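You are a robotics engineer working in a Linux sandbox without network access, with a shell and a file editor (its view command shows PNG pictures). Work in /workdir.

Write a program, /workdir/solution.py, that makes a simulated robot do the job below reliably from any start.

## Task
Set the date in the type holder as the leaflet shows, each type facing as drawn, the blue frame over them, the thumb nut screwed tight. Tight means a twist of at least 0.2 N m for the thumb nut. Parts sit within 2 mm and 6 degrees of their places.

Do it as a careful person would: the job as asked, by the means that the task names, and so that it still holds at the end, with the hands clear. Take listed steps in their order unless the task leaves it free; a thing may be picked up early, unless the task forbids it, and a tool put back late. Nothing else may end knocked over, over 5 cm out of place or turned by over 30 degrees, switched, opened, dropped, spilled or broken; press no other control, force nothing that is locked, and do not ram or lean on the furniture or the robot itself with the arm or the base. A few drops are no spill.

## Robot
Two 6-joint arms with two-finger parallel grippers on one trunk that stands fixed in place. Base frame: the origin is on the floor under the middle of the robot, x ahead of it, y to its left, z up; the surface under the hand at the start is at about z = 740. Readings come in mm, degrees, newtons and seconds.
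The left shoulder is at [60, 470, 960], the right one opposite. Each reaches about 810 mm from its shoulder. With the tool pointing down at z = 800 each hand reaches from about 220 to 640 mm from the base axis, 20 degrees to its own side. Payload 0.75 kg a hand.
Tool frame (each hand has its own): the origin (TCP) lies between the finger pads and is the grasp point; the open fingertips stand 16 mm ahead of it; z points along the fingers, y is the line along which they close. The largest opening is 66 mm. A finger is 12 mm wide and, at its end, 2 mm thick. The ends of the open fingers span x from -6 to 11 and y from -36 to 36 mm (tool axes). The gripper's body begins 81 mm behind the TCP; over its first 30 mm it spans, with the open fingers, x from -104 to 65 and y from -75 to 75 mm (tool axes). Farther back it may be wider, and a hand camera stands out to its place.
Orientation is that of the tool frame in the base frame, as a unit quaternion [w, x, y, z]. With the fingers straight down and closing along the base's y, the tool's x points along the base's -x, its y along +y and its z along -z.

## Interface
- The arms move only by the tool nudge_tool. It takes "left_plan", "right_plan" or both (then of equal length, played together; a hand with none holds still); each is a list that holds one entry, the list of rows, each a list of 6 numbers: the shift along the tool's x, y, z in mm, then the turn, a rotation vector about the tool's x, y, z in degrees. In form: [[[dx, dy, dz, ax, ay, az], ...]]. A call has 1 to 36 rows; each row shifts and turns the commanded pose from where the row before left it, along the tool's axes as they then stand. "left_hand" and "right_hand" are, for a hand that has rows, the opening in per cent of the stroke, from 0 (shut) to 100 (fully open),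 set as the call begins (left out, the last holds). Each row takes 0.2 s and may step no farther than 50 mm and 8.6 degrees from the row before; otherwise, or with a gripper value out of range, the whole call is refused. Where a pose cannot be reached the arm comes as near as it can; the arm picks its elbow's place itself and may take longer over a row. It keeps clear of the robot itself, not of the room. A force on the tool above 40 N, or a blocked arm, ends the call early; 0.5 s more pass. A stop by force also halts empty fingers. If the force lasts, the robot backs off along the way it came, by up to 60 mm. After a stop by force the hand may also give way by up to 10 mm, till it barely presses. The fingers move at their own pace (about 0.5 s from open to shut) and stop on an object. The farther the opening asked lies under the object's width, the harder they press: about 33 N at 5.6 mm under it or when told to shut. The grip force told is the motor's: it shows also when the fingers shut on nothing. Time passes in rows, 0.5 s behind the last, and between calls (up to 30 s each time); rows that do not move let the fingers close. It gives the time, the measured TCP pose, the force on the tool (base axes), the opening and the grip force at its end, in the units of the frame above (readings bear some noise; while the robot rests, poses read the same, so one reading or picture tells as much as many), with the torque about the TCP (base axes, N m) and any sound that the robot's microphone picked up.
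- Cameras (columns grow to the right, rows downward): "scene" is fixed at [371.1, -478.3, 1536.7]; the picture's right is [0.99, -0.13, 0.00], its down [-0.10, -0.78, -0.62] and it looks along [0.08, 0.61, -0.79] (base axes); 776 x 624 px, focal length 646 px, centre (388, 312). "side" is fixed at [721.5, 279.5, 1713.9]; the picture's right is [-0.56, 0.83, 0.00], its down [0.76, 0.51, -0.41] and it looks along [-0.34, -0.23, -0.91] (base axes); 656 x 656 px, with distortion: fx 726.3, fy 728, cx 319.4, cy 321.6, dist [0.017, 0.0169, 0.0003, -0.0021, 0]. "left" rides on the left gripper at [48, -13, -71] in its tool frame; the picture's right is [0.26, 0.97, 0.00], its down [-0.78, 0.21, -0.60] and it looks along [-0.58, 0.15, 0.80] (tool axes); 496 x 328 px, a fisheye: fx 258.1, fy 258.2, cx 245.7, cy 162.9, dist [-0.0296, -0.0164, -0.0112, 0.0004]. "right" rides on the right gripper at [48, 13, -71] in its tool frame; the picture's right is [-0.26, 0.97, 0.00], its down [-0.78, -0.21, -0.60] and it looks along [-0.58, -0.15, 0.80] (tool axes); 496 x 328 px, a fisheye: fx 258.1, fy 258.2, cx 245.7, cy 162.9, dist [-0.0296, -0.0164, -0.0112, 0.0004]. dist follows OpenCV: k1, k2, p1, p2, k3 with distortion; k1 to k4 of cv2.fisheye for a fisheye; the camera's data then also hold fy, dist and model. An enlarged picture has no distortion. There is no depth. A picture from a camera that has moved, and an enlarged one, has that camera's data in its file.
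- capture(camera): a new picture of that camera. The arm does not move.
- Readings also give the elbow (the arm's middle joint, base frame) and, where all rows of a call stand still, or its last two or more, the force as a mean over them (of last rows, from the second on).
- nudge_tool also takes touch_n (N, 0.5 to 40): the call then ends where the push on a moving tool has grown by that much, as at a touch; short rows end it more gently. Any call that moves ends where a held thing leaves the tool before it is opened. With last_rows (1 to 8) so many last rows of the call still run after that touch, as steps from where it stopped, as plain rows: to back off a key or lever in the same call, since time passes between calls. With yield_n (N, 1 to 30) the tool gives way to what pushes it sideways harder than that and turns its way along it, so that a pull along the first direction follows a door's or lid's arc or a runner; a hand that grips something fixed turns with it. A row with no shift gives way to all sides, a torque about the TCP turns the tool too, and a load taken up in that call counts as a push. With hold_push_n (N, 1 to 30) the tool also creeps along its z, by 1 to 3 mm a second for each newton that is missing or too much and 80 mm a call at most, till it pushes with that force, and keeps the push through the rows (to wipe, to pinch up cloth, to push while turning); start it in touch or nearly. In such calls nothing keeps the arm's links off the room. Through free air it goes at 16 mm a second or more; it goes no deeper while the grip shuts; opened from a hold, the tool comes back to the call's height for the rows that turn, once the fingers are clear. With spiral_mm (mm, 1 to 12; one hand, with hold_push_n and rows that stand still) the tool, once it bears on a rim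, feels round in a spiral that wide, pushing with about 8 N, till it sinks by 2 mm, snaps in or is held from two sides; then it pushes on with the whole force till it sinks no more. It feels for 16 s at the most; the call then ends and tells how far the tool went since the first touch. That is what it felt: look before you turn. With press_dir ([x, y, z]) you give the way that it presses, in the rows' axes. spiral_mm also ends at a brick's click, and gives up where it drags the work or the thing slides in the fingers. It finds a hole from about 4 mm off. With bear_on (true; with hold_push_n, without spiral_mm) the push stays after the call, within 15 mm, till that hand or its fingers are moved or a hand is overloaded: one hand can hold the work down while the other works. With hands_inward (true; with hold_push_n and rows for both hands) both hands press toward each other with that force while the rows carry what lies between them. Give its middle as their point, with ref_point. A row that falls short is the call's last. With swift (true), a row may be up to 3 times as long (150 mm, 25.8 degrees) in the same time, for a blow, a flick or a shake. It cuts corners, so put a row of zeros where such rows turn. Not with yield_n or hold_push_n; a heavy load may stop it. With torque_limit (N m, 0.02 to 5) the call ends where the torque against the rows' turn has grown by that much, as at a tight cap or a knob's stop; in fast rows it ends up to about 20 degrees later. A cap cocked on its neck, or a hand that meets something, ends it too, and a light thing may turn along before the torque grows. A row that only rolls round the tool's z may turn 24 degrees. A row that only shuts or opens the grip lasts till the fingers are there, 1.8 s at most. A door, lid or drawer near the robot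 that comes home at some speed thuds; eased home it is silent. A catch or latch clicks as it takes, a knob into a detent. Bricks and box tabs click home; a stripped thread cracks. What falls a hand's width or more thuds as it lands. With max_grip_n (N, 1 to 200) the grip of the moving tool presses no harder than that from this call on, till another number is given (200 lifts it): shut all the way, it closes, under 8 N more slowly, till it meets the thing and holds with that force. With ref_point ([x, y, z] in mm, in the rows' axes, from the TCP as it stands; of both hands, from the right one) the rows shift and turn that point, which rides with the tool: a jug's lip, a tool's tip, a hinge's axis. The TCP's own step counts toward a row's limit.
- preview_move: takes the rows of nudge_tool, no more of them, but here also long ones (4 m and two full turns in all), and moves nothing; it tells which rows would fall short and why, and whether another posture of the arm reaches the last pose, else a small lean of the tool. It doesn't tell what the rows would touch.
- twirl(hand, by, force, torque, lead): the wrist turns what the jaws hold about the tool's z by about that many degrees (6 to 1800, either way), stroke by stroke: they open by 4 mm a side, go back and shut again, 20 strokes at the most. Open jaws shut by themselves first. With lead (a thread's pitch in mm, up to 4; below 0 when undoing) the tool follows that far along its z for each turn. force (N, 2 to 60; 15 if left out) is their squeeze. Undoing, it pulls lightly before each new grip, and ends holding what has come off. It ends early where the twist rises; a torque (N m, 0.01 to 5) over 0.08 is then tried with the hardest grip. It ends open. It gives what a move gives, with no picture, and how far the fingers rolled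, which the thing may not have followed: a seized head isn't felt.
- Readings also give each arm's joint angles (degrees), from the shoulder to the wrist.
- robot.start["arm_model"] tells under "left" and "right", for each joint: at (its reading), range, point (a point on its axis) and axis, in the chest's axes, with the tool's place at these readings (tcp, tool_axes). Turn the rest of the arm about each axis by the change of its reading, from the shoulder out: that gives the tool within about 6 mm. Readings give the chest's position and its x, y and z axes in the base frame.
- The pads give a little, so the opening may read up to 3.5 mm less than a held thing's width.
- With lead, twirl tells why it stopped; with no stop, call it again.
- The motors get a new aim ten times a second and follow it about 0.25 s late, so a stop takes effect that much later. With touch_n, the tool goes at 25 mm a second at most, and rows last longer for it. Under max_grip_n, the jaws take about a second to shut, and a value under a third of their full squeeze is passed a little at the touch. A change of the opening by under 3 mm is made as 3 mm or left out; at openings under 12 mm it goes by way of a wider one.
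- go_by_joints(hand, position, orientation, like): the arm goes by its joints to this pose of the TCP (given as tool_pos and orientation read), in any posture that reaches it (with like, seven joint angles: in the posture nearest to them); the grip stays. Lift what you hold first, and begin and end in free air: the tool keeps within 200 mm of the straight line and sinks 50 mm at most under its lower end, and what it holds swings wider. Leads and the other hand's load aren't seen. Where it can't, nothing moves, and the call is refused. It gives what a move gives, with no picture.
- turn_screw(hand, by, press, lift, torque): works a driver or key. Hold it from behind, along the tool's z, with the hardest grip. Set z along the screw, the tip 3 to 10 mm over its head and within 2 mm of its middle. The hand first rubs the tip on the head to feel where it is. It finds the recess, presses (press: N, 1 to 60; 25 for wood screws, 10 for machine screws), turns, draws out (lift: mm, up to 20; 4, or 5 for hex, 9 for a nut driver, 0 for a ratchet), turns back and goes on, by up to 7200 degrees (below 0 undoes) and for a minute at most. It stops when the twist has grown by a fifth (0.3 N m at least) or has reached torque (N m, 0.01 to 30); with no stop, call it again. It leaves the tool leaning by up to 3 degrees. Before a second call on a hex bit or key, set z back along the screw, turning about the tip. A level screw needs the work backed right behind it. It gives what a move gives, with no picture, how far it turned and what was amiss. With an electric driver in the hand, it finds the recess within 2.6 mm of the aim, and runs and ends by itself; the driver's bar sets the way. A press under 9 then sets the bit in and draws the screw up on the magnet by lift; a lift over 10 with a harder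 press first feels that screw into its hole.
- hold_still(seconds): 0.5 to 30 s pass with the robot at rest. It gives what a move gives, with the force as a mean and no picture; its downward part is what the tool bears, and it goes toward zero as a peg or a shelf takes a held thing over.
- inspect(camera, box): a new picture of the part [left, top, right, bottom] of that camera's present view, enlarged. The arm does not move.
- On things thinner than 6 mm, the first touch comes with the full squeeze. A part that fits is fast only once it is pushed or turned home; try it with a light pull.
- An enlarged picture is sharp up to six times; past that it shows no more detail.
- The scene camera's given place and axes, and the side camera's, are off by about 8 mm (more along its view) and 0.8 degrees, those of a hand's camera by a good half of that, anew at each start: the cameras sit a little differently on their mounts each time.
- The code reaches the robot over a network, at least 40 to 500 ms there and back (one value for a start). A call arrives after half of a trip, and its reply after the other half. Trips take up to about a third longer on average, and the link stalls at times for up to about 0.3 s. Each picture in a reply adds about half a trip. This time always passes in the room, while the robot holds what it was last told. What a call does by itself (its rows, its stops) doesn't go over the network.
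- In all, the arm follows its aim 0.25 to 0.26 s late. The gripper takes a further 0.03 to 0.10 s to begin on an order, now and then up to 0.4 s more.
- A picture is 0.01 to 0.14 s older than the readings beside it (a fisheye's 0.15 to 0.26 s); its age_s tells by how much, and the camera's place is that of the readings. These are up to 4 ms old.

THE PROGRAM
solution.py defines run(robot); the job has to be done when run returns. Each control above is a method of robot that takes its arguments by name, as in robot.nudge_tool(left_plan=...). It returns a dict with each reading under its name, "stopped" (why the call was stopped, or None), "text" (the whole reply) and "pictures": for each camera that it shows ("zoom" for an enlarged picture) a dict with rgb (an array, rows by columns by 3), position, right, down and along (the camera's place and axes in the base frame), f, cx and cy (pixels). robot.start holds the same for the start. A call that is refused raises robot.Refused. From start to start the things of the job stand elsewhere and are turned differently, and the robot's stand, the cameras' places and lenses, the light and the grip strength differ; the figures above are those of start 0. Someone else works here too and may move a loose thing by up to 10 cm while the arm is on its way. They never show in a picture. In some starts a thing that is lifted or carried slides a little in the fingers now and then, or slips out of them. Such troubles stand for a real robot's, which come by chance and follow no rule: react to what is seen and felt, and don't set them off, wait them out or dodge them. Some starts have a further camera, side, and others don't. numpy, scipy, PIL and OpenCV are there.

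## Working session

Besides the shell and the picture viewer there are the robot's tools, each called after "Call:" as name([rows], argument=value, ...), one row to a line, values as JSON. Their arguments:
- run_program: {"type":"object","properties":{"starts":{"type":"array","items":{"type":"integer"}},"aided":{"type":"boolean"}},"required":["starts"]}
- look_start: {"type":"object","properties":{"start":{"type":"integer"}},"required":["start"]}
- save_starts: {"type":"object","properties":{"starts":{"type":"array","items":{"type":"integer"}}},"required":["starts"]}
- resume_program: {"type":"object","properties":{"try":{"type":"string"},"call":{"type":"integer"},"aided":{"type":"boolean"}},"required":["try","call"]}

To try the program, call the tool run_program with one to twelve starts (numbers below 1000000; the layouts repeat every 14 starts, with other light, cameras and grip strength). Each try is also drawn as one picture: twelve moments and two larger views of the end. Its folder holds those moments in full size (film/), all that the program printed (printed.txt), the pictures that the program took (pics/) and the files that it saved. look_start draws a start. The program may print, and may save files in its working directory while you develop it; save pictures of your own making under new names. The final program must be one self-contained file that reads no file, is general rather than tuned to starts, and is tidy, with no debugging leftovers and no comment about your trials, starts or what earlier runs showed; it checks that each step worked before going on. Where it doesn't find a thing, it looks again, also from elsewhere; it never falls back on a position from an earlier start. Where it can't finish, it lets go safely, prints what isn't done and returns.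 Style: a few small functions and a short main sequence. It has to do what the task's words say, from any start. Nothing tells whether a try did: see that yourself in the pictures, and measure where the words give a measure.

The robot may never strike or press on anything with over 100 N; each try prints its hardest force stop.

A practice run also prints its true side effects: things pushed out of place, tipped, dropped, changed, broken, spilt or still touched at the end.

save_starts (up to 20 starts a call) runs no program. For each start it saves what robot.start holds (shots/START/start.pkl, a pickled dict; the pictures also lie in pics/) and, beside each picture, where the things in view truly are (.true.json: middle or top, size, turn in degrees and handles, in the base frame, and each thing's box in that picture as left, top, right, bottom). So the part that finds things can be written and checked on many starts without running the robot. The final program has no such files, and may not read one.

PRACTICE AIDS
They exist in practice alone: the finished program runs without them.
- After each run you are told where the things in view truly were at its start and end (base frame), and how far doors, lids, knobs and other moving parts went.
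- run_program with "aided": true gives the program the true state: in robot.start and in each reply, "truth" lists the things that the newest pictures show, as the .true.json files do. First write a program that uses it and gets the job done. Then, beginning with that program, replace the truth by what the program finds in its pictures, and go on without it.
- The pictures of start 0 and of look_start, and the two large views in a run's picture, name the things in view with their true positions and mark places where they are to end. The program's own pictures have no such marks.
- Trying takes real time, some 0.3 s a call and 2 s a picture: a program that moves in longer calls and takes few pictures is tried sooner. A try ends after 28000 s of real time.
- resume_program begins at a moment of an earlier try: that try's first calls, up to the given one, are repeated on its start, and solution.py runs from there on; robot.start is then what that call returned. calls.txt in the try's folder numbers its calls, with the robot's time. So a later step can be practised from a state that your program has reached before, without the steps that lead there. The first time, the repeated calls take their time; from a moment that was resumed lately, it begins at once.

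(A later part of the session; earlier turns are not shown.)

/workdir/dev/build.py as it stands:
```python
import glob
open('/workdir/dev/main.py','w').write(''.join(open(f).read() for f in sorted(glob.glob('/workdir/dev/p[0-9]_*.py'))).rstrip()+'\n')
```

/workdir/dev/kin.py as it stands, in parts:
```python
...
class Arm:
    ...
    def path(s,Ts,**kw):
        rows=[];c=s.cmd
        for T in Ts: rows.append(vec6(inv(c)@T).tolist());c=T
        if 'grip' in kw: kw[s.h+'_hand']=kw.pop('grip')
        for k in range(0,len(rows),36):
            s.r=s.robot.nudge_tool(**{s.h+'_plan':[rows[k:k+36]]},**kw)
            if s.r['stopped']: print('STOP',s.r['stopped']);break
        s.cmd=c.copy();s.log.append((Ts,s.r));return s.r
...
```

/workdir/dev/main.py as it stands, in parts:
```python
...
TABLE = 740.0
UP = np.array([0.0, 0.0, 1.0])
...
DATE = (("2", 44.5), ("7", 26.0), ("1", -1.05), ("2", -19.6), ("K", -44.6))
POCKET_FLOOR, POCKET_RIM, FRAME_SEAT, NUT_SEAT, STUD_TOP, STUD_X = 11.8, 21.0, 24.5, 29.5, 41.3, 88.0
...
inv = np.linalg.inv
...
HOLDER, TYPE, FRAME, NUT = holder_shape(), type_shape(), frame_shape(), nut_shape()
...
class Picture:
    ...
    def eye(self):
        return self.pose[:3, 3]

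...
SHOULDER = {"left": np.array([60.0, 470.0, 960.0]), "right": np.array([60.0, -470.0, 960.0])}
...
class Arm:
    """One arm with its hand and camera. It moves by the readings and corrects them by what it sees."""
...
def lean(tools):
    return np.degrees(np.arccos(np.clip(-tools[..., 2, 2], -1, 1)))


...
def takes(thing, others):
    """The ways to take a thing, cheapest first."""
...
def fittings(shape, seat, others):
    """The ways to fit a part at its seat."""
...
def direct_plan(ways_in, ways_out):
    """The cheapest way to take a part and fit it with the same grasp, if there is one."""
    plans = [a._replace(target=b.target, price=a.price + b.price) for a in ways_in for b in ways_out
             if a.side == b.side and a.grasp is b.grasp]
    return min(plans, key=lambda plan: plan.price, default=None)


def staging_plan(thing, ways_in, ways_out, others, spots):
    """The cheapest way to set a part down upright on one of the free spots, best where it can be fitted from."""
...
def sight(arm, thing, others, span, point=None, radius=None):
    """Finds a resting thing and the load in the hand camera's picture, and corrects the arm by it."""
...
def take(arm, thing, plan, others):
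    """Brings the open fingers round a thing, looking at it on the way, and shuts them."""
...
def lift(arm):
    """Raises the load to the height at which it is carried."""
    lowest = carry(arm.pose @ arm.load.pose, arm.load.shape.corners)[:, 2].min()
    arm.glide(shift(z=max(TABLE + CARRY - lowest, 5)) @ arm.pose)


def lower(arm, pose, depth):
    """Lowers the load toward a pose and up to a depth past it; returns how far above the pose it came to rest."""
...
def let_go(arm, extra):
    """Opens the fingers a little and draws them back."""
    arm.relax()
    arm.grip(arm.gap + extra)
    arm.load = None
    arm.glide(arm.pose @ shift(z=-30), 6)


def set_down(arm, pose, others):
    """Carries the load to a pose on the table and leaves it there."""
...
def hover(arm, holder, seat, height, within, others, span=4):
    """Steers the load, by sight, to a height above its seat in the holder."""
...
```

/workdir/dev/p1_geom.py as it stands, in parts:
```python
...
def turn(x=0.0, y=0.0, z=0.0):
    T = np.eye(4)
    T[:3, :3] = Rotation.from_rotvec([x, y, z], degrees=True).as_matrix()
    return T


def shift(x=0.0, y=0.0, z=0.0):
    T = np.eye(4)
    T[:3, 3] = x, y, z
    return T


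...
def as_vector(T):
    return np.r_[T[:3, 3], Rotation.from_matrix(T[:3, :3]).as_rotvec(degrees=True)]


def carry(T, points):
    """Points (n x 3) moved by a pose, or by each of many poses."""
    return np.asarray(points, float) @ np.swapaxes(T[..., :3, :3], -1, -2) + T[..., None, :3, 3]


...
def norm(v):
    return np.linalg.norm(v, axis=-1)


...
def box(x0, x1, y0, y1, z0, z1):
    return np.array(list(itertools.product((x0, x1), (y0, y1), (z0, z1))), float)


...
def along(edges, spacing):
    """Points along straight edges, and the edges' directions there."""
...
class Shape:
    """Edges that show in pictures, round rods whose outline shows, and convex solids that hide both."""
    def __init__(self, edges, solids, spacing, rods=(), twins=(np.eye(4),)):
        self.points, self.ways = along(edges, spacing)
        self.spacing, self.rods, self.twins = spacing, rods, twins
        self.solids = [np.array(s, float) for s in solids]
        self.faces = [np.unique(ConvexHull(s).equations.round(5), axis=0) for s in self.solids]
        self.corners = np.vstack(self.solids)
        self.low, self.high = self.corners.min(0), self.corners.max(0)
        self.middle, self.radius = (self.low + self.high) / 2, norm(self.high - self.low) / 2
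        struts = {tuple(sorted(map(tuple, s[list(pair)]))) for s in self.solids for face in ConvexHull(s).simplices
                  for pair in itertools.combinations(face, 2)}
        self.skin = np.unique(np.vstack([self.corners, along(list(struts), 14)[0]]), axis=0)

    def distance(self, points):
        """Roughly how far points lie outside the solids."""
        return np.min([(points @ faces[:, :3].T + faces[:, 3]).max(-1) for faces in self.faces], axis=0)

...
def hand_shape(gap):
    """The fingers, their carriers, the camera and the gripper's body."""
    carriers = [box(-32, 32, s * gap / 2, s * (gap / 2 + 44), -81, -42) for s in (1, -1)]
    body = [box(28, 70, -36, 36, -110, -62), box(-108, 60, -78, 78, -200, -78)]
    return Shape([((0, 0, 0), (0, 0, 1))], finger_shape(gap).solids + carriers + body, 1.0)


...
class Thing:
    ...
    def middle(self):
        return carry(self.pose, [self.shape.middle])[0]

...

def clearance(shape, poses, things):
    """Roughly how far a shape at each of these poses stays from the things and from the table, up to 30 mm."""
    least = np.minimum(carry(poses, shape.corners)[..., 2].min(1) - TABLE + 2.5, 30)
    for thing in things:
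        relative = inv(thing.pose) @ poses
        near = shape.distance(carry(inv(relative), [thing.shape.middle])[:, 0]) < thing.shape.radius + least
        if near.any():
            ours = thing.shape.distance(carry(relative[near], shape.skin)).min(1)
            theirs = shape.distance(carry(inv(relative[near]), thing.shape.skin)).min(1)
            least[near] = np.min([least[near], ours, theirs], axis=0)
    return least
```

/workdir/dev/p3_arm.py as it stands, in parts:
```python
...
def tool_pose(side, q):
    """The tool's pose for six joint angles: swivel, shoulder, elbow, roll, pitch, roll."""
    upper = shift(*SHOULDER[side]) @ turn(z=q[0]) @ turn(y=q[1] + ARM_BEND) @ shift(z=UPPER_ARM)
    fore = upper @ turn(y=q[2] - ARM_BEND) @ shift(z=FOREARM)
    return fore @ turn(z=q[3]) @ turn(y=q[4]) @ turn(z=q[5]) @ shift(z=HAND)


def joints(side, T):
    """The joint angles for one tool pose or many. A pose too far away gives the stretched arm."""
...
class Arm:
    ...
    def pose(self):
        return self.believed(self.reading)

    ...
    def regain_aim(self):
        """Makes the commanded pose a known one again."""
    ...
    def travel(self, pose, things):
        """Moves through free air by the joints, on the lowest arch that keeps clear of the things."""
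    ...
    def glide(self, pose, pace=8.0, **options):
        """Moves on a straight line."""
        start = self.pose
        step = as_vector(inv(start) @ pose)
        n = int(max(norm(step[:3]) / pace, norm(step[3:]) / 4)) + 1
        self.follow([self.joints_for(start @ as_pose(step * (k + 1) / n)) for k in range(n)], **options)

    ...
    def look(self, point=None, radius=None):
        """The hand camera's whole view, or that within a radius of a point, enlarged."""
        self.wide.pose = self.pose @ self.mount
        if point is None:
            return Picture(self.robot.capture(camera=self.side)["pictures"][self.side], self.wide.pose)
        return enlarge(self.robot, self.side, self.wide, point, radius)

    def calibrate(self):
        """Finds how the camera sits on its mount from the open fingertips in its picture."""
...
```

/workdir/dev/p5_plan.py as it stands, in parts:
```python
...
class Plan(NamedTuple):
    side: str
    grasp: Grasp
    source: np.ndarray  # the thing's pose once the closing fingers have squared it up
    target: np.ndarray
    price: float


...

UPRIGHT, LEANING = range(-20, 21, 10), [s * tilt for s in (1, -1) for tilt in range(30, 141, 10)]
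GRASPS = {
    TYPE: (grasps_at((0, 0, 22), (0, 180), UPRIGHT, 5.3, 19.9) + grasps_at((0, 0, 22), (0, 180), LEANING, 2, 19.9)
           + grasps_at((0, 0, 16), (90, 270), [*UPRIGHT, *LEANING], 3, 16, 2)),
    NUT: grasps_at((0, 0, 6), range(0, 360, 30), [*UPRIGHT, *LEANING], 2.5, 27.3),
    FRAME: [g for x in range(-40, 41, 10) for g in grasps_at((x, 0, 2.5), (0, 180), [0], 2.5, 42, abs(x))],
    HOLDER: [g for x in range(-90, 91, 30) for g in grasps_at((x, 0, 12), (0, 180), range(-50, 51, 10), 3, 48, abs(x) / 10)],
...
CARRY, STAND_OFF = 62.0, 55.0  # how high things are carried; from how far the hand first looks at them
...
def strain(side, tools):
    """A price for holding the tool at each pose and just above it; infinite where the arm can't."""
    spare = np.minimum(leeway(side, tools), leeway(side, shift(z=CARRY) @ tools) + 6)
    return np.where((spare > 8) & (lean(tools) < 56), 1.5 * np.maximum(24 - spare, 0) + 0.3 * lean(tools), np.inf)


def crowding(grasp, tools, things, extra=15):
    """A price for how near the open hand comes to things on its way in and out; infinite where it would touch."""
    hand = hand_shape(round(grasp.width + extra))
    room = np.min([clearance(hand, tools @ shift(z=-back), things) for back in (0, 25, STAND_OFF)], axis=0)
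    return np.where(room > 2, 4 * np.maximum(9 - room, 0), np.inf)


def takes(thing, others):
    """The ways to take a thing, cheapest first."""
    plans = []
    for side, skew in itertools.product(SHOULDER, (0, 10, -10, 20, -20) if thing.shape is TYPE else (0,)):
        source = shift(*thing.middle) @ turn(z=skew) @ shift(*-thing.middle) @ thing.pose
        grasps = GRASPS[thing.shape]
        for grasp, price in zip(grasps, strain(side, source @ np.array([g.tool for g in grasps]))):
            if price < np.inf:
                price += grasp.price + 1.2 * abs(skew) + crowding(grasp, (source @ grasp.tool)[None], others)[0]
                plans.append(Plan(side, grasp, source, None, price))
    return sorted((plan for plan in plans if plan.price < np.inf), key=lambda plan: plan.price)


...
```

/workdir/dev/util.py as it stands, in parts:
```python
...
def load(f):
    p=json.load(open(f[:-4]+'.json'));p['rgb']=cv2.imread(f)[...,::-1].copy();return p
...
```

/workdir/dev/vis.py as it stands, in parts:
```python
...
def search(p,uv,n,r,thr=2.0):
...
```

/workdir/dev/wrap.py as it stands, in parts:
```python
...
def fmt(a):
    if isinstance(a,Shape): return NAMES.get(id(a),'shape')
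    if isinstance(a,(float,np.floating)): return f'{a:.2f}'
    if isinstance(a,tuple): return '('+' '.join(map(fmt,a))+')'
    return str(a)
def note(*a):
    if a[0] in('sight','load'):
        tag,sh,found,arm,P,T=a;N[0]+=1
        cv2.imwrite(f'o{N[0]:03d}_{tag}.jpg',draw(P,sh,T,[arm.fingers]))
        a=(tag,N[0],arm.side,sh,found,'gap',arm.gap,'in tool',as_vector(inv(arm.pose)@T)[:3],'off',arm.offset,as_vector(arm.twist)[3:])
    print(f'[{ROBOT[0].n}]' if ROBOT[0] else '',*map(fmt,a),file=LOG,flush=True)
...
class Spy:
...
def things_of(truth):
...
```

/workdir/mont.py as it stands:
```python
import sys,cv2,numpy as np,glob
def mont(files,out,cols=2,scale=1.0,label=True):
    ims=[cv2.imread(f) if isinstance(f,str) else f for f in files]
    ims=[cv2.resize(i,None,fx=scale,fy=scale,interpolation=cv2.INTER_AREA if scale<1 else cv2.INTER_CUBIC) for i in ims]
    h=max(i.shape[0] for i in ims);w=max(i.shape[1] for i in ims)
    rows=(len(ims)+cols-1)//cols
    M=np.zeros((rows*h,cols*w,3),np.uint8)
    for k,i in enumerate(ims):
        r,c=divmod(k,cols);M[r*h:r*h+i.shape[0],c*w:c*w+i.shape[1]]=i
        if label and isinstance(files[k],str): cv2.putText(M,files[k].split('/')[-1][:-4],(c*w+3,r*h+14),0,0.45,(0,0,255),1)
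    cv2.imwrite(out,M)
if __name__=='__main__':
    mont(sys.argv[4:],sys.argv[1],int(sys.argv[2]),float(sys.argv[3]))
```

View /workdir/v/a.png

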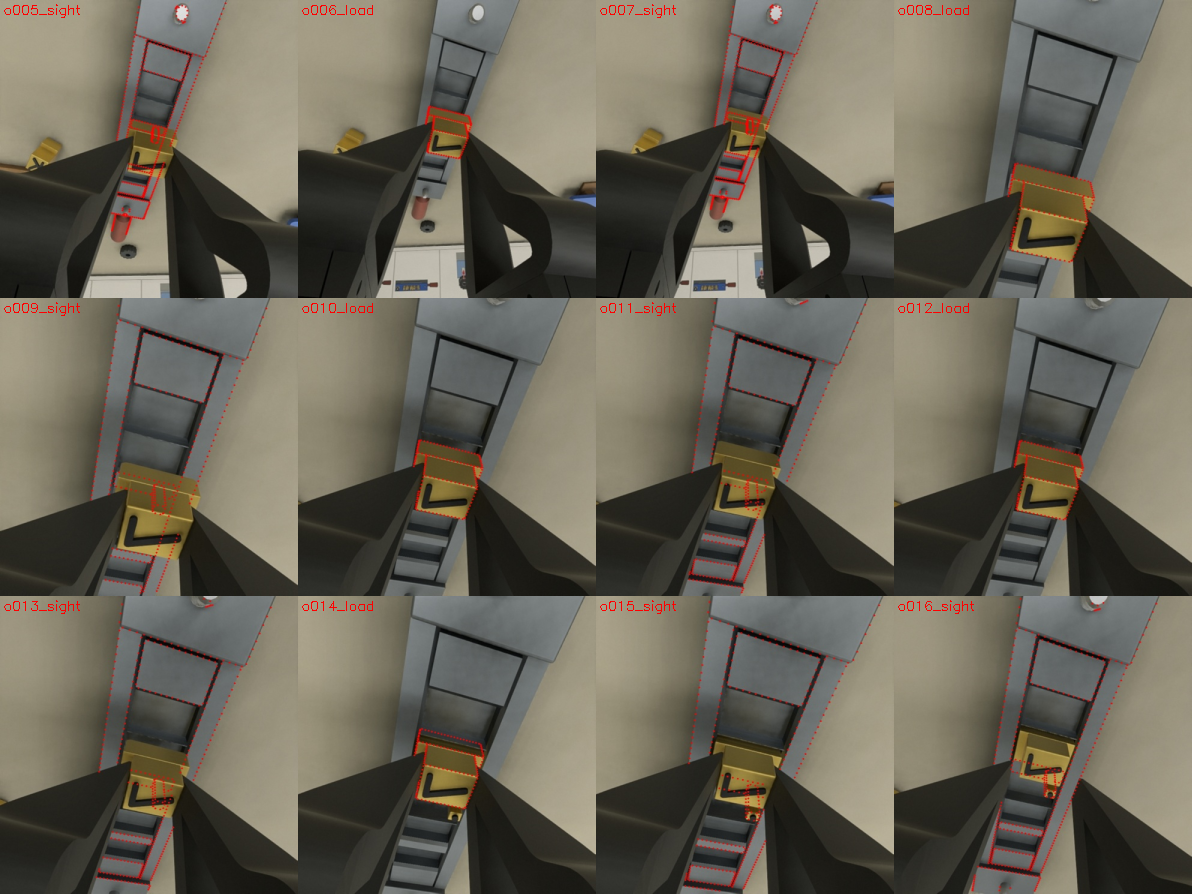

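```bash
cd /workdir/dev; cat >> wrap.py <<'E'
def true_spots(things):
    g=np.array([(x,y) for x in range(270,620,15) for y in range(-400,401,15)],float)
    P=np.c_[g,np.full(len(g),TABLE+3)]
    room=np.min([t.shape.distance(carry(inv(t.pose),P)) for t in things],axis=0)
    return np.c_[g,0.5*np.maximum(60-room,0)][room>28]
E
cat > ../solution.py <<'E'
import sys;sys.path.insert(0,'/workdir/dev')
from wrap import *
def park(a,things):
    a.twist=np.eye(4);a.offset=np.zeros(3)
    a.travel(tool_pose(a.side,np.array([60 if a.side=='right' else -60,-50,140,0,90,0.])),things)
def run(robot):
    robot=Spy(robot)
    things=things_of(robot.start['truth'])
    A={s:Arm(robot,s) for s in SHOULDER}
    for a in A.values():
        note('cal',a.calibrate(),as_vector(inv(a.given_mount)@a.mount));park(a,things)
    holder=[t for t in things if t.shape is HOLDER][0]
    seated=[]
    steps=[(TYPE,g,shift(x,0,POCKET_FLOOR)) for g,x in DATE]+[(FRAME,None,shift(z=FRAME_SEAT)),(NUT,None,shift(STUD_X,0,STUD_TOP))]
    for sh,g,seat in steps:
        seat=holder.pose@seat
        t=[t for t in things if t.shape is sh and t.glyph==g and t not in seated][0]
        others=[o for o in things if o is not t]
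        for _ in range(3):
            t0=time.time()
            wi,wo=takes(t,others),fittings(sh,seat,others)
            plan=direct_plan(wi,wo);direct=plan is not None
            if not direct: plan=staging_plan(t,wi,wo,others,true_spots(things))
            note('PLAN',sh,g,direct,len(wi),len(wo),plan and (plan.side,plan.price,lean(plan.source@plan.grasp.tool),plan.grasp.width,as_vector(plan.target)),time.time()-t0)
            a=A[plan.side]
            take(a,t,plan,others);lift(a)
            if direct: break
            set_down(a,plan.target,others);t.pose=plan.target;park(a,things)
        seat=plan.target
        top={TYPE:14.5,FRAME:21,NUT:3}[sh]
        a.travel(shift(z=top+35)@seat@inv(a.load.pose),others)
        note('weight',sh,robot.hold_still(seconds=0.5)['text'][:300])
        hover(a,holder,seat,top+22,1.3,seated,30)
        hover(a,holder,seat,top,0.6,seated)
        note('above',lower(a,seat,4))
        sight(a,holder,seated,4,seat[:3,3]+UP*10,50);note('seated',as_vector(inv(seat)@a.pose@a.load.pose))
        if sh is NUT: break
        let_go(a,8);t.pose=seat;seated.append(t)
        sight(a,holder,seated,4,seat[:3,3]+UP*10,60)
        a.glide(shift(z=35)@a.pose);park(a,things)
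    a.reply=robot.twirl(hand=a.side,by=720,force=15,torque=0.3,lead=1.25)
    a.look(seat[:3,3],40)
E
```

```text
(no output)
```

Call:
run_program(starts=[0], aided=true)

```text
start 0: the program crashed; ended at 67 s after 36 calls; force stops 0; side effects: none; picture: runs/011_start0/film.png
truly, at the start (base frame, mm): type holder middle [415.0, 55.0, 761.0], turned 174.0 degrees; figure one type middle [605.0, -212.0, 755.0], turned -118.0 degrees; letter kay type middle [422.0, -40.0, 755.0], turned 62.0 degrees; figure two type middle [591.0, -92.0, 755.0], turned 170.0 degrees; figure seven type middle [472.0, 137.0, 755.0], turned 54.0 degrees; figure two type middle [335.0, -227.0, 755.0], turned -83.0 degrees; blue clamp frame middle [455.0, 361.0, 758.0], turned -74.0 degrees; thumb nut middle [604.0, 59.0, 746.0], turned -75.0 degrees; figure five type middle [476.0, -76.0, 763.0], turned -90.0 degrees; frame rest middle [455.0, 361.0, 748.0], turned -74.0 degrees; type board middle [505.0, -145.0, 744.0], turned -90.0 degrees; figure three type middle [534.0, -145.0, 763.0], turned -90.0 degrees
truly, at the end (base frame, mm): type holder middle [415.0, 55.0, 761.0], turned 174.0 degrees; figure one type middle [605.0, -212.0, 755.0], turned -118.0 degrees; letter kay type middle [422.0, -40.0, 755.0], turned 62.0 degrees; figure two type middle [317.0, 16.0, 753.0], turned -160.0 degrees; figure seven type middle [472.0, 137.0, 755.0], turned 54.0 degrees; figure two type middle [335.0, -227.0, 755.0], turned -83.0 degrees; blue clamp frame middle [455.0, 361.0, 758.0], turned -74.0 degrees; thumb nut middle [604.0, 59.0, 746.0], turned -75.0 degrees; figure five type middle [476.0, -76.0, 763.0], turned -90.0 degrees; type board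 middle [505.0, -145.0, 744.0], turned -90.0 degrees; figure three type middle [534.0, -145.0, 763.0], turned -90.0 degrees; frame rest middle [455.0, 361.0, 748.0], turned -74.0 degrees
Traceback (most recent call last):
  File "solution.py", line 26, in run
    take(a,t,plan,others);lift(a)
    ~~~~^^^^^^^^^^^^^^^^^
  File "/workdir/dev/main.py", line 810, in take
    sight(arm, thing, others, 30, point, radius + 35)
    ~~~~~^^^^^^^^^^^^^^^^^^^^^^^^^^^^^^^^^^^^^^^^^^^^
  File "/workdir/dev/main.py", line 784, in sight
    raise Failed("a part is not where it was")
main.Failed: a part is not where it was
```

```bash
cd /workdir/runs/011_start0; cat log.txt; python3 ../../mont.py ../../v/a.png 5 0.5 $(ls o*.jpg | tail -5)
```

```text
[1] cal 0.99 [ 1.4 -2.2 -0.4  0.  -0.  -0.4]
[4] cal 1.00 [ 2.2 -2.6 -5.9 -0.   0.  -0.3]
[6] PLAN TYPE 2 False 6 10 (right 76.91 30.00 19.90 [270. -10. 740.   0.   0. 180.]) 0.86
[9] sight 1 right TYPE 0.84 gap 43.00 in tool [-13.3  -1.1 101.9] off [0. 0. 0.] [0. 0. 0.]
[11] sight 2 right TYPE 0.91 gap 43.00 in tool [-7.2  0.8 59.7] off [-0.  -3.5  1.1] [ 3.   0.5 -2.7]
[15] sight 3 right TYPE 0.90 gap 35.10 in tool [-8.4 -1.9 34.3] off [ 0.5 -2.4  3.2] [ 2.9  2.4 -2.9]
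[21] grip 19.10 19.90 [-0.9 -0.6 -0.1  0.3 -0.1 -0.2]
[24] load 4 right TYPE 0.86 gap 19.10 in tool [-8.7 -0.2 31. ] off [ 0.7 -2.4  0.5] [ 0.7  0.5 -2.8]
[28] set down 6 34.30
[33] PLAN TYPE 2 True 251 10 (left 11.17 0.00 19.90 [338.4  63.  751.8   0.    0.  174. ]) 1.37
[36] sight 5 left TYPE 0.43 gap 43.00 in tool [ 18.1 -39.3 114.5] off [0. 0. 0.] [0. 0. 0.]
```

View /workdir/v/a.png

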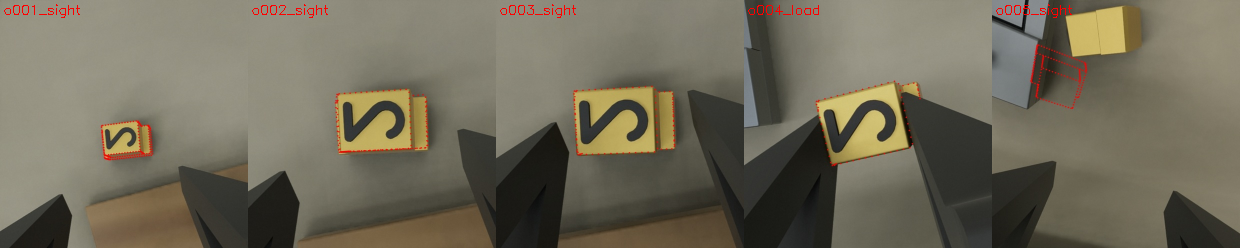

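```bash
cd /workdir/runs/011_start0; ls film; sed -n 20,32p calls.txt; python3 ../../mont.py ../../v/a.png 3 0.55 $(ls film/*.png | sed -n 7,9p)
```

```text
00_0s.png
01_6s.png
02_13s.png
03_19s.png
04_25s.png
05_32s.png
06_38s.png
07_45s.png
08_51s.png
09_58s.png
10_66s.png
11_67s.png
20 29.9 s nudge_tool
21 31.6 s nudge_tool
22 33.8 s nudge_tool
23 38.0 s nudge_tool
24 38.1 s inspect
25 39.8 s nudge_tool
26 41.0 s nudge_tool
27 42.2 s nudge_tool
28 45.2 s nudge_tool
29 46.2 s nudge_tool
30 47.8 s nudge_tool
31 49.6 s nudge_tool
32 51.2 s nudge_tool
```

View /workdir/v/a.png

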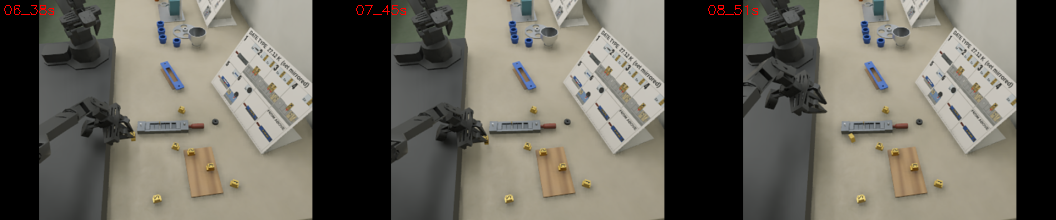

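```bash
cd /workdir/runs/011_start0; python3 - <<'E'
import cv2,sys
sys.path.insert(0,'/workdir');from mont import mont
ims=[cv2.imread(f'film/{n}.png') for n in('06_38s','07_45s')]
print(ims[0].shape)
mont([i[130:330,90:370] for i in ims],'../../v/a.png',2,2.2)
E
```

```text
(400, 640, 3)
```

View /workdir/v/a.png

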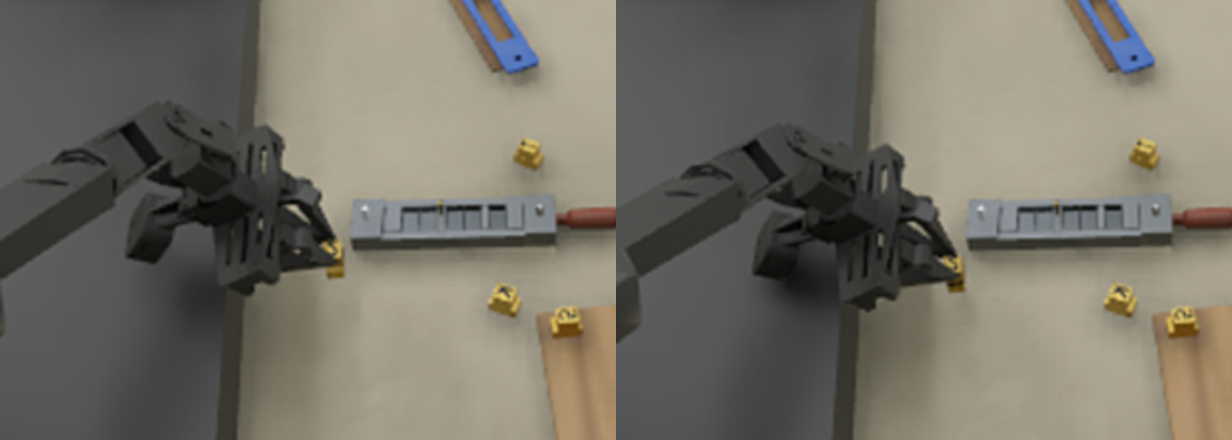

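```bash
cd /workdir; cp solution.py dev/exp_full.py; cat > solution.py <<'E'
import sys;sys.path.insert(0,'/workdir/dev')
from wrap import *
def run(robot):
    robot=Spy(robot)
    st=dict(robot.start);st['pictures']=pickle.load(open('/workdir/shots/0/start.pkl','rb'))['pictures'];robot.start=st
    a=Arm(robot,'right');T=a.reading
    print(as_vector(T),a.q)
    d=(inv(T)[:3,:3]@[0,0,-8]).tolist()
    r=robot.preview_move(right_plan=[[d+[0,0,0]]*12]);print(r['text'])
    for k in range(9):
        r=robot.nudge_tool(right_plan=[[d+[0,0,0]]]);print(r['right_tool_pos'],r['right_contact_force'],r['text'].split('time_s')[0][:300])
E
```

```text
(no output)
```

Call:
resume_program(try="011_start0", call=24)

```text
start 0: the program ran to its end; ended at 46 s after 10 calls; force stops 0; side effects: date type is still touched; picture: runs/012_start0/film.png
truly, at the start (base frame, mm): type holder middle [415.0, 55.0, 761.0], turned 174.0 degrees; figure one type middle [605.0, -212.0, 755.0], turned -118.0 degrees; letter kay type middle [422.0, -40.0, 755.0], turned 62.0 degrees; figure two type middle [591.0, -92.0, 755.0], turned 170.0 degrees; figure seven type middle [472.0, 137.0, 755.0], turned 54.0 degrees; figure two type middle [335.0, -227.0, 755.0], turned -83.0 degrees; blue clamp frame middle [455.0, 361.0, 758.0], turned -74.0 degrees; thumb nut middle [604.0, 59.0, 746.0], turned -75.0 degrees; figure five type middle [476.0, -76.0, 763.0], turned -90.0 degrees; frame rest middle [455.0, 361.0, 748.0], turned -74.0 degrees; type board middle [505.0, -145.0, 744.0], turned -90.0 degrees; figure three type middle [534.0, -145.0, 763.0], turned -90.0 degrees
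truly, at the end (base frame, mm): type holder middle [415.0, 55.0, 761.0], turned 174.0 degrees; figure one type middle [605.0, -212.0, 755.0], turned -118.0 degrees; letter kay type middle [422.0, -40.0, 755.0], turned 62.0 degrees; figure two type middle [269.0, -5.0, 785.0], turned -179.0 degrees; figure seven type middle [472.0, 137.0, 755.0], turned 54.0 degrees; figure two type middle [335.0, -227.0, 755.0], turned -83.0 degrees; blue clamp frame middle [455.0, 361.0, 758.0], turned -74.0 degrees; thumb nut middle [604.0, 59.0, 746.0], turned -75.0 degrees; figure five type middle [476.0, -76.0, 763.0], turned -90.0 degrees; type board middle [505.0, -145.0, 744.0], turned -90.0 degrees; figure three type middle [534.0, -145.0, 763.0], turned -90.0 degrees; frame rest middle [455.0, 361.0, 748.0], turned -74.0 degrees
[260.2  -6.2 832.7 173.5   4.3  46.9] [ 77.8  35.3  88.1 -36.7  55.2 -83.9]
right hand would fall short: row 6, 7, 8, 9, 10, 11, 12 (row 6: the arm would meet the robot's body; short by 7.0 mm and 0.0 degrees; no clear posture reaches the last pose from here; it does with the tool turned by [-2.0, 30.0, 1.0] degrees about the base axes)
[260.5, -5.2, 831.7] [1.1, 5.1, -1.6] 
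[260.9, -3.1, 830.5] [0.2, 2.2, 1.9] 
[261.0, -3.0, 821.8] [0.1, 0.5, 2.8] 
[260.8, -2.4, 814.6] [0.6, 1.8, 1.7] 
[261.0, -2.2, 806.2] [1.6, 2.4, 1.5] 
[261.1, -2.5, 804.1] [0.2, 0.8, 2.2] 
[261.1, -2.6, 803.9] [0.3, 0.9, 1.0] 
[261.0, -2.8, 803.7] [0.5, 0.5, 2.0] 
[260.8, -2.7, 803.4] [1.1, 0.8, 1.4]
```

```bash
cd /workdir; cat > solution.py <<'E'
import sys,re;sys.path.insert(0,'/workdir/dev')
from wrap import *
def run(robot):
    a=Arm(robot,'right');a.regain_aim()
    def probe(x,y,yaw,tilt):
        T=shift(x,y,940)@turn(z=yaw)@turn(y=180+tilt)
        rows=[as_vector(inv(a.aim)@T).tolist()]+[(inv(T)[:3,:3]@[0,0,-6]).tolist()+[0,0,0]]*34
        t=robot.preview_move(right_plan=[rows])['text']
        m=re.search(r'row (\d+): ([^;]*); short by ([\d.]+)',t)
        if not m: return 'ok'
        z=940-6*(int(m[1])-1)+float(m[3]);c=carry(shift(z=z-940)@T,[(-104,0,-81),(65,0,-81)])
        return f'{z:.0f}({m[2][-12:]}) br{c[0][[0,2]].round()} cam{c[1][[0,2]].round()}'
    for y in (-100,):
      for yaw,tilt in ((0,0),(0,-40),(170,0),(170,30),(90,0)):
        for x in (150,200,230,260,290,320,350,380):
            p=probe(x,y,yaw,tilt);print(x,y,yaw,tilt,p)
            if p=='ok':break
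E
```

```text
(no output)
```

Call:
run_program(starts=[0], aided=true)

```text
start 0: the program ran to its end; ended at 3 s after 27 calls; force stops 0; side effects: none; picture: runs/013_start0/film.png
truly, at the start (base frame, mm): type holder middle [415.0, 55.0, 761.0], turned 174.0 degrees; figure one type middle [605.0, -212.0, 755.0], turned -118.0 degrees; letter kay type middle [422.0, -40.0, 755.0], turned 62.0 degrees; figure two type middle [591.0, -92.0, 755.0], turned 170.0 degrees; figure seven type middle [472.0, 137.0, 755.0], turned 54.0 degrees; figure two type middle [335.0, -227.0, 755.0], turned -83.0 degrees; blue clamp frame middle [455.0, 361.0, 758.0], turned -74.0 degrees; thumb nut middle [604.0, 59.0, 746.0], turned -75.0 degrees; figure five type middle [476.0, -76.0, 763.0], turned -90.0 degrees; frame rest middle [455.0, 361.0, 748.0], turned -74.0 degrees; type board middle [505.0, -145.0, 744.0], turned -90.0 degrees; figure three type middle [534.0, -145.0, 763.0], turned -90.0 degrees
truly, at the end (base frame, mm): type holder middle [415.0, 55.0, 761.0], turned 174.0 degrees; figure one type middle [605.0, -212.0, 755.0], turned -118.0 degrees; letter kay type middle [422.0, -40.0, 755.0], turned 62.0 degrees; figure two type middle [591.0, -92.0, 755.0], turned 170.0 degrees; figure seven type middle [472.0, 137.0, 755.0], turned 54.0 degrees; figure two type middle [335.0, -227.0, 755.0], turned -83.0 degrees; blue clamp frame middle [455.0, 361.0, 758.0], turned -74.0 degrees; thumb nut middle [604.0, 59.0, 746.0], turned -75.0 degrees; figure five type middle [476.0, -76.0, 763.0], turned -90.0 degrees; frame rest middle [455.0, 361.0, 748.0], turned -74.0 degrees; type board middle [505.0, -145.0, 744.0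], turned -90.0 degrees; figure three type middle [534.0, -145.0, 763.0], turned -90.0 degrees
150 -100 0 0 853(robot's body) br[254. 934.] cam[ 85. 934.]
200 -100 0 0 795(robot's body) br[304. 876.] cam[135. 876.]
230 -100 0 0 767(robot's body) br[334. 848.] cam[165. 848.]
260 -100 0 0 ok
150 -100 0 -40 856(robot's body) br[178. 985.] cam[ 48. 876.]
200 -100 0 -40 833(robot's body) br[228. 962.] cam[ 98. 853.]
230 -100 0 -40 819(robot's body) br[258. 948.] cam[128. 839.]
260 -100 0 -40 819(robot's body) br[288. 948.] cam[158. 839.]
290 -100 0 -40 756(robot's body) br[318. 885.] cam[188. 776.]
320 -100 0 -40 ok
150 -100 170 0 853(robot's body) br[ 48. 934.] cam[214. 934.]
200 -100 170 0 818(robot's body) br[ 98. 899.] cam[264. 899.]
230 -100 170 0 743(robot's body) br[128. 824.] cam[294. 824.]
260 -100 170 0 743(robot's body) br[158. 824.] cam[324. 824.]
290 -100 170 0 ok
150 -100 170 30 852(robot's body) br[ 21. 870.] cam[166. 955.]
200 -100 170 30 832(robot's body) br[ 71. 850.] cam[216. 935.]
230 -100 170 30 810(robot's body) br[101. 828.] cam[246. 913.]
260 -100 170 30 807(robot's body) br[131. 825.] cam[276. 910.]
290 -100 170 30 807(robot's body) br[161. 825.] cam[306. 910.]
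320 -100 170 30 802(robot's body) br[191. 820.] cam[336. 905.]
350 -100 170 30 ok
150 -100 90 0 852(robot's body) br[150. 933.] cam[150. 933.]
200 -100 90 0 852(robot's body) br[200. 933.] cam[200. 933.]
230 -100 90 0 812(robot's body) br[230. 893.] cam[230. 893.]
260 -100 90 0 ok
```

```bash
cd /workdir/dev; python3 - <<'E'
s=open('p1_geom.py').read()
s=s.replace("along(list(struts), 14)[0]","along(list(struts), 14 if self.radius < 200 else 100)[0]")
s=s.replace('''def clearance(''','''STAND = Thing(Shape([((0, 0, 0), (0, 0, 1))], [box(-300, 208, -700, 700, 0, 840)], 1.0), np.eye(4))  # the robot's own


def clearance(''')
s=s.replace("    for thing in things:\n        relative","    for thing in [STAND, *things]:\n        relative")
open('p1_geom.py','w').write(s)
E
python3 build.py; cp exp_full.py ../solution.py
```

```text
(no output)
```

Call:
run_program(starts=[0], aided=true)

```text
start 0: the program crashed; ended at 84 s after 42 calls; force stops 0; side effects: date type is still touched; picture: runs/014_start0/film.png
truly, at the start (base frame, mm): type holder middle [415.0, 55.0, 761.0], turned 174.0 degrees; figure one type middle [605.0, -212.0, 755.0], turned -118.0 degrees; letter kay type middle [422.0, -40.0, 755.0], turned 62.0 degrees; figure two type middle [591.0, -92.0, 755.0], turned 170.0 degrees; figure seven type middle [472.0, 137.0, 755.0], turned 54.0 degrees; figure two type middle [335.0, -227.0, 755.0], turned -83.0 degrees; blue clamp frame middle [455.0, 361.0, 758.0], turned -74.0 degrees; thumb nut middle [604.0, 59.0, 746.0], turned -75.0 degrees; figure five type middle [476.0, -76.0, 763.0], turned -90.0 degrees; frame rest middle [455.0, 361.0, 748.0], turned -74.0 degrees; type board middle [505.0, -145.0, 744.0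], turned -90.0 degrees; figure three type middle [534.0, -145.0, 763.0], turned -90.0 degrees
truly, at the end (base frame, mm): type holder middle [415.0, 55.0, 761.0], turned 174.0 degrees; figure one type middle [605.0, -212.0, 755.0], turned -118.0 degrees; letter kay type middle [422.0, -40.0, 755.0], turned 62.0 degrees; figure two type middle [272.0, -1.0, 755.0], turned -60.0 degrees; figure seven type middle [472.0, 137.0, 755.0], turned 54.0 degrees; figure two type middle [335.0, -227.0, 755.0], turned -83.0 degrees; blue clamp frame middle [455.0, 361.0, 758.0], turned -74.0 degrees; thumb nut middle [604.0, 59.0, 746.0], turned -75.0 degrees; figure five type middle [476.0, -76.0, 763.0], turned -90.0 degrees; type board middle [505.0, -145.0, 744.0], turned -90.0 degrees; figure three type middle [534.0, -145.0, 763.0], turned -90.0 degrees; frame rest middle [455.0, 361.0, 748.0], turned -74.0 degrees
Traceback (most recent call last):
  File "solution.py", line 26, in run
    take(a,t,plan,others);lift(a)
    ~~~~^^^^^^^^^^^^^^^^^
  File "/workdir/dev/main.py", line 824, in take
    raise Failed("the fingers did not close on the part as planned")
main.Failed: the fingers did not close on the part as planned
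```

```bash
cd /workdir/runs/014_start0; cat log.txt; python3 ../../mont.py ../../v/a.png 4 0.6 $(ls o*.jpg | tail -4)
```

```text
[1] cal 0.99 [ 1.4 -2.2 -0.4  0.  -0.  -0.4]
[4] cal 1.00 [ 2.2 -2.6 -5.9 -0.   0.  -0.3]
[6] PLAN TYPE 2 False 6 9 (right 77.31 30.00 19.90 [270. -10. 740.   0.   0. -60.]) 0.77
[9] sight 1 right TYPE 0.85 gap 43.00 in tool [-14.7  -1.2 103.2] off [0. 0. 0.] [0. 0. 0.]
[11] sight 2 right TYPE 0.89 gap 43.00 in tool [-7.7  0.4 59. ] off [-0.7 -3.5  2.8] [ 2.9  0.  -3. ]
[15] sight 3 right TYPE 0.96 gap 35.10 in tool [-7.2 -1.4 32.6] off [ 0.4 -2.6  4.5] [ 2.6  1.5 -2.8]
[20] grip 19.10 19.90 [-0.7  0.4  0.1 -0.3 -0.2  0.2]
[24] load 4 right TYPE 0.95 gap 19.10 in tool [-9.1  0.3 32. ] off [ 0.9 -2.5  1. ] [ 1.1  0.4 -2.8]
[26] set down 6 -3.34
[27] set down 13 -3.44
[32] PLAN TYPE 2 True 73 9 (left 84.63 10.00 19.90 [338.4  63.  751.8   0.    0.  174. ]) 1.47
[35] sight 5 left TYPE 0.98 gap 43.00 in tool [ 4.8  0.6 98. ] off [0. 0. 0.] [0. 0. 0.]
[37] sight 6 left TYPE 0.92 gap 43.00 in tool [ 5.3  0.4 54.5] off [ 3.5 -5.3 -3. ] [ 2.5 -0.7 -0.5]
[40] sight 7 left TYPE 0.89 gap 35.10 in tool [ 4.  -1.  35.4] off [ 2.8 -5.3 -2.3] [ 3.1 -0.8 -1.5]
[42] grip 23.10 19.90 [-0.3 -0.4  0.1 -0.   0.  -0. ]
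```

View /workdir/v/a.png

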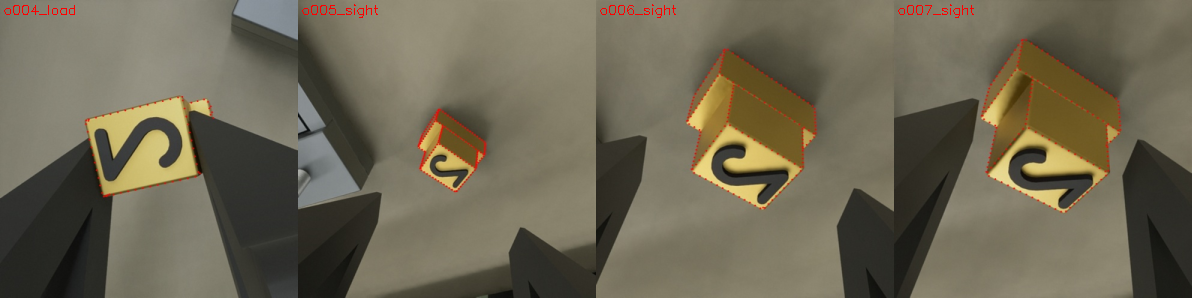

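```bash
cd /workdir/dev; python3 - <<'E'
s=open('p5_plan.py').read()
s=s.replace('''    source: np.ndarray  # the thing's pose once the closing fingers have squared it up
''','')
a=s.index('def crowding(');
s=s[:a]+'''def crowding(tool, gap, things):
    """A price for how near the open hand comes to things on its way in and out; infinite where it would touch."""
    room = clearance(hand_shape(round(gap)), np.array([tool @ shift(z=-back) for back in (0, 25, STAND_OFF)]), things).min()
    return 4 * max(9 - room, 0) if room > 2 else np.inf


def cheapest(plans):
    return sorted((plan for plan in plans if plan.price < np.inf), key=lambda plan: plan.price)


def takes(thing, others):
    """The ways to take a thing, cheapest first."""
    plans, grasps = [], GRASPS[thing.shape]
    tools = thing.pose @ np.array([grasp.tool for grasp in grasps])
    for side in SHOULDER:
        plans += [Plan(side, grasp, None, price + grasp.price + crowding(tool, grasp.opening, others))
                  for grasp, tool, price in zip(grasps, tools, strain(side, tools)) if price < np.inf]
    return cheapest(plans)


def fittings(shape, seat, others):
    """The ways to fit a part at its seat, cheapest first. Only the types may be fitted with a leaning hand."""
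    plans, most = [], 21 if shape is TYPE else 1
    for side, grasp, twin in itertools.product(SHOULDER, GRASPS[shape], shape.twins):
        tool = seat @ twin @ grasp.tool
        if lean(tool) < most and grasp.width > 18 and strain(side, tool) < np.inf:
            price = strain(side, tool) + 0.7 * lean(tool) + (shape is NUT) * abs(joints(side, tool)[5]) / 10
            plans.append(Plan(side, grasp, seat @ twin, price + crowding(tool, grasp.width + 8, others)))
    return cheapest(plans)


def direct_plan(ways_in, ways_out):
    """The cheapest way to take a part and fit it with the same grasp, if there is one."""
    plans = [b._replace(price=a.price + b.price) for a in ways_in for b in ways_out if a.side == b.side and a.grasp is b.grasp]
    return min(plans, key=lambda plan: plan.price, default=None)


def staging_plan(thing, ways_in, ways_out, others, spots):
    """The cheapest way to set a part down upright on one of the free spots, best where it can be fitted from."""
    turns = np.array([turn(z=a) for a in range(0, 360, 20)])
    poses = (np.array([shift(x, y, TABLE) for x, y, _ in spots])[:, None] @ turns).reshape(-1, 4, 4)
    places = np.repeat(spots[:, 2] + 0.03 * norm(spots[:, :2] - thing.middle[:2]), len(turns))
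    # A spot from which the part can only be moved on once more is the last resort.
    onward = list({(way.side, id(way.grasp)): way for way in ways_out[::-1]}.values())[-12:]
    onward += [Plan(side, GRASPS[thing.shape][0], None, 150) for side in SHOULDER]
    nexts = np.array([strain(way.side, poses @ way.grasp.tool) + way.price + way.grasp.price for way in onward])
    useful = nexts.min(0) < np.inf
    poses, places, nexts, ways_in = poses[useful], places[useful], nexts[:, useful], ways_in[:40]
    prices = np.array([way.price + strain(way.side, poses @ way.grasp.tool) for way in ways_in]) + places + nexts.min(0)
    best = Plan(None, None, None, np.inf)
    for i, k in zip(*np.unravel_index(np.argsort(prices, axis=None)[:400], prices.shape)):
        if prices[i, k] >= best.price - 3:
            break
        way, then = ways_in[i], onward[nexts[:, k].argmin()]
        price = prices[i, k] + sum(crowding(poses[k] @ w.grasp.tool, w.grasp.opening + 10, others) for w in (way, then))
        if price < best.price and clearance(thing.shape, shift(z=12) @ poses[k:k + 1], others)[0] > 12:
            best = way._replace(target=poses[k], price=price)
    return best if best.side else None


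'''
s=s.replace("UPRIGHT, LEANING = range(-20, 21, 10),","UPRIGHT, LEANING = (0, 10, -10, 20, -20),")
s=s.replace("for x in range(-40, 41, 10) for g","for x in (0, 10, -10, 20, -20, 30, -30, 40, -40) for g")
open('p5_plan.py','w').write(s)
s=open('p6_work.py').read()
s=s.replace("plan.source","thing.pose")
open('p6_work.py','w').write(s)
s=open('wrap.py').read()
s=s.replace("0.5*np.maximum(60-room,0)]","0.5*np.maximum(60-room,0)+0.2*np.maximum(330-g[:,0],0)]")
open('wrap.py','w').write(s)
E
python3 build.py; sed -i 's/plan.source/t.pose/' exp_full.py; cp exp_full.py ../solution.py
```

```text
(no output)
```

Call:
run_program(starts=[0], aided=true)

```text
start 0: the program crashed; ended at 11 s after 6 calls; force stops 0; side effects: none; picture: runs/015_start0/film.png
truly, at the start (base frame, mm): type holder middle [415.0, 55.0, 761.0], turned 174.0 degrees; figure one type middle [605.0, -212.0, 755.0], turned -118.0 degrees; letter kay type middle [422.0, -40.0, 755.0], turned 62.0 degrees; figure two type middle [591.0, -92.0, 755.0], turned 170.0 degrees; figure seven type middle [472.0, 137.0, 755.0], turned 54.0 degrees; figure two type middle [335.0, -227.0, 755.0], turned -83.0 degrees; blue clamp frame middle [455.0, 361.0, 758.0], turned -74.0 degrees; thumb nut middle [604.0, 59.0, 746.0], turned -75.0 degrees; figure five type middle [476.0, -76.0, 763.0], turned -90.0 degrees; frame rest middle [455.0, 361.0, 748.0], turned -74.0 degrees; type board middle [505.0, -145.0, 744.0], turned -90.0 degrees; figure three type middle [534.0, -145.0, 763.0], turned -90.0 degrees
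truly, at the end (base frame, mm): type holder middle [415.0, 55.0, 761.0], turned 174.0 degrees; figure one type middle [605.0, -212.0, 755.0], turned -118.0 degrees; letter kay type middle [422.0, -40.0, 755.0], turned 62.0 degrees; figure two type middle [591.0, -92.0, 755.0], turned 170.0 degrees; figure seven type middle [472.0, 137.0, 755.0], turned 54.0 degrees; figure two type middle [335.0, -227.0, 755.0], turned -83.0 degrees; blue clamp frame middle [455.0, 361.0, 758.0], turned -74.0 degrees; thumb nut middle [604.0, 59.0, 746.0], turned -75.0 degrees; frame rest middle [455.0, 361.0, 748.0], turned -74.0 degrees
Traceback (most recent call last):
  File "solution.py", line 23, in run
    if not direct: plan=staging_plan(t,wi,wo,others,true_spots(things))
                        ~~~~~~~~~~~~^^^^^^^^^^^^^^^^^^^^^^^^^^^^^^^^^^^
  File "/workdir/dev/main.py", line 766, in staging_plan
    prices = np.array([way.price + strain(way.side, poses @ way.grasp.tool) for way in ways_in]) + places + nexts.min(0)
             ~~~~~~~~~~~~~~~~~~~~~~~~~~~~~~~~~~~~~~~~~~~~~~~~~~~~~~~~~~~~~~~~~~~~~~~~~~~~~~~~~~~~^~~~~~~~
ValueError: operands could not be broadcast together with shapes (0,) (12503,)
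```

```bash
cd /workdir/dev; cat > t5.py <<'E'
import os;os.chdir('/tmp')
from wrap import *
import json,glob
def truth(s):
    d={}
    for f in glob.glob(f'/workdir/shots/{s}/pics/*.true.json')+glob.glob(f'/workdir/shots/{s+14}/pics/*.true.json'):
        for t in json.load(open(f))['things']: d[t['name'],tuple(t['centre'])]=t
    return list(d.values())
if __name__=='__main__':
  for s in range(14):
    tr=truth(s);things=things_of(tr);out=[]
    for t in things:
        if t.shape in(TYPE,NUT,FRAME) and t.glyph not in('3','5'):
            others=[o for o in things if o is not t]
            w=takes(t,others);d=min(norm((t.middle-S)[:2]) for S in SHOULDER.values())
            tools=t.pose@np.array([g.tool for g in GRASPS[t.shape]])
            ns=sum((strain(sd,tools)<np.inf).sum() for sd in SHOULDER)
            if d>585 or not w: out.append(f"{t.glyph or fmt(t.shape)}:{d:.0f} {len(w)}/{ns} {w[0].price if w else -1:.0f}")
    print(s,len(things),' | '.join(out))
E
python3 t5.py
```

```text
0 12 1:603 14/18 18 | 2:652 0/0 -1 | NUT:682 0/0 -1
1 12 K:655 3/4 34 | NUT:601 25/32 36
2 13 1:706 0/0 -1 | 2:635 5/6 37 | 2:635 5/6 37
3 12 NUT:641 13/15 45
4 12 7:664 0/0 -1 | NUT:664 3/7 54
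5 13 1:683 0/0 -1 | 7:604 4/4 16 | 2:653 4/6 28
6 12 2:634 4/4 21 | 2:668 2/4 35 | NUT:592 23/36 33
7 12 1:688 1/1 36 | K:672 1/4 36 | 7:668 0/0 -1
8 12 K:685 0/0 -1 | 7:644 2/4 34 | NUT:616 12/22 40
9 12 7:671 0/0 -1 | 2:633 5/8 26 | NUT:643 4/8 45
10 12 K:588 4/4 12
11 12 1:698 0/0 -1 | 2:717 0/0 -1 | FRAME:577 0/0 -1
12 12 2:615 4/4 23 | 2:709 0/0 -1 | FRAME:615 0/0 -1
13 12 7:654 2/4 34 | FRAME:593 0/0 -1
```

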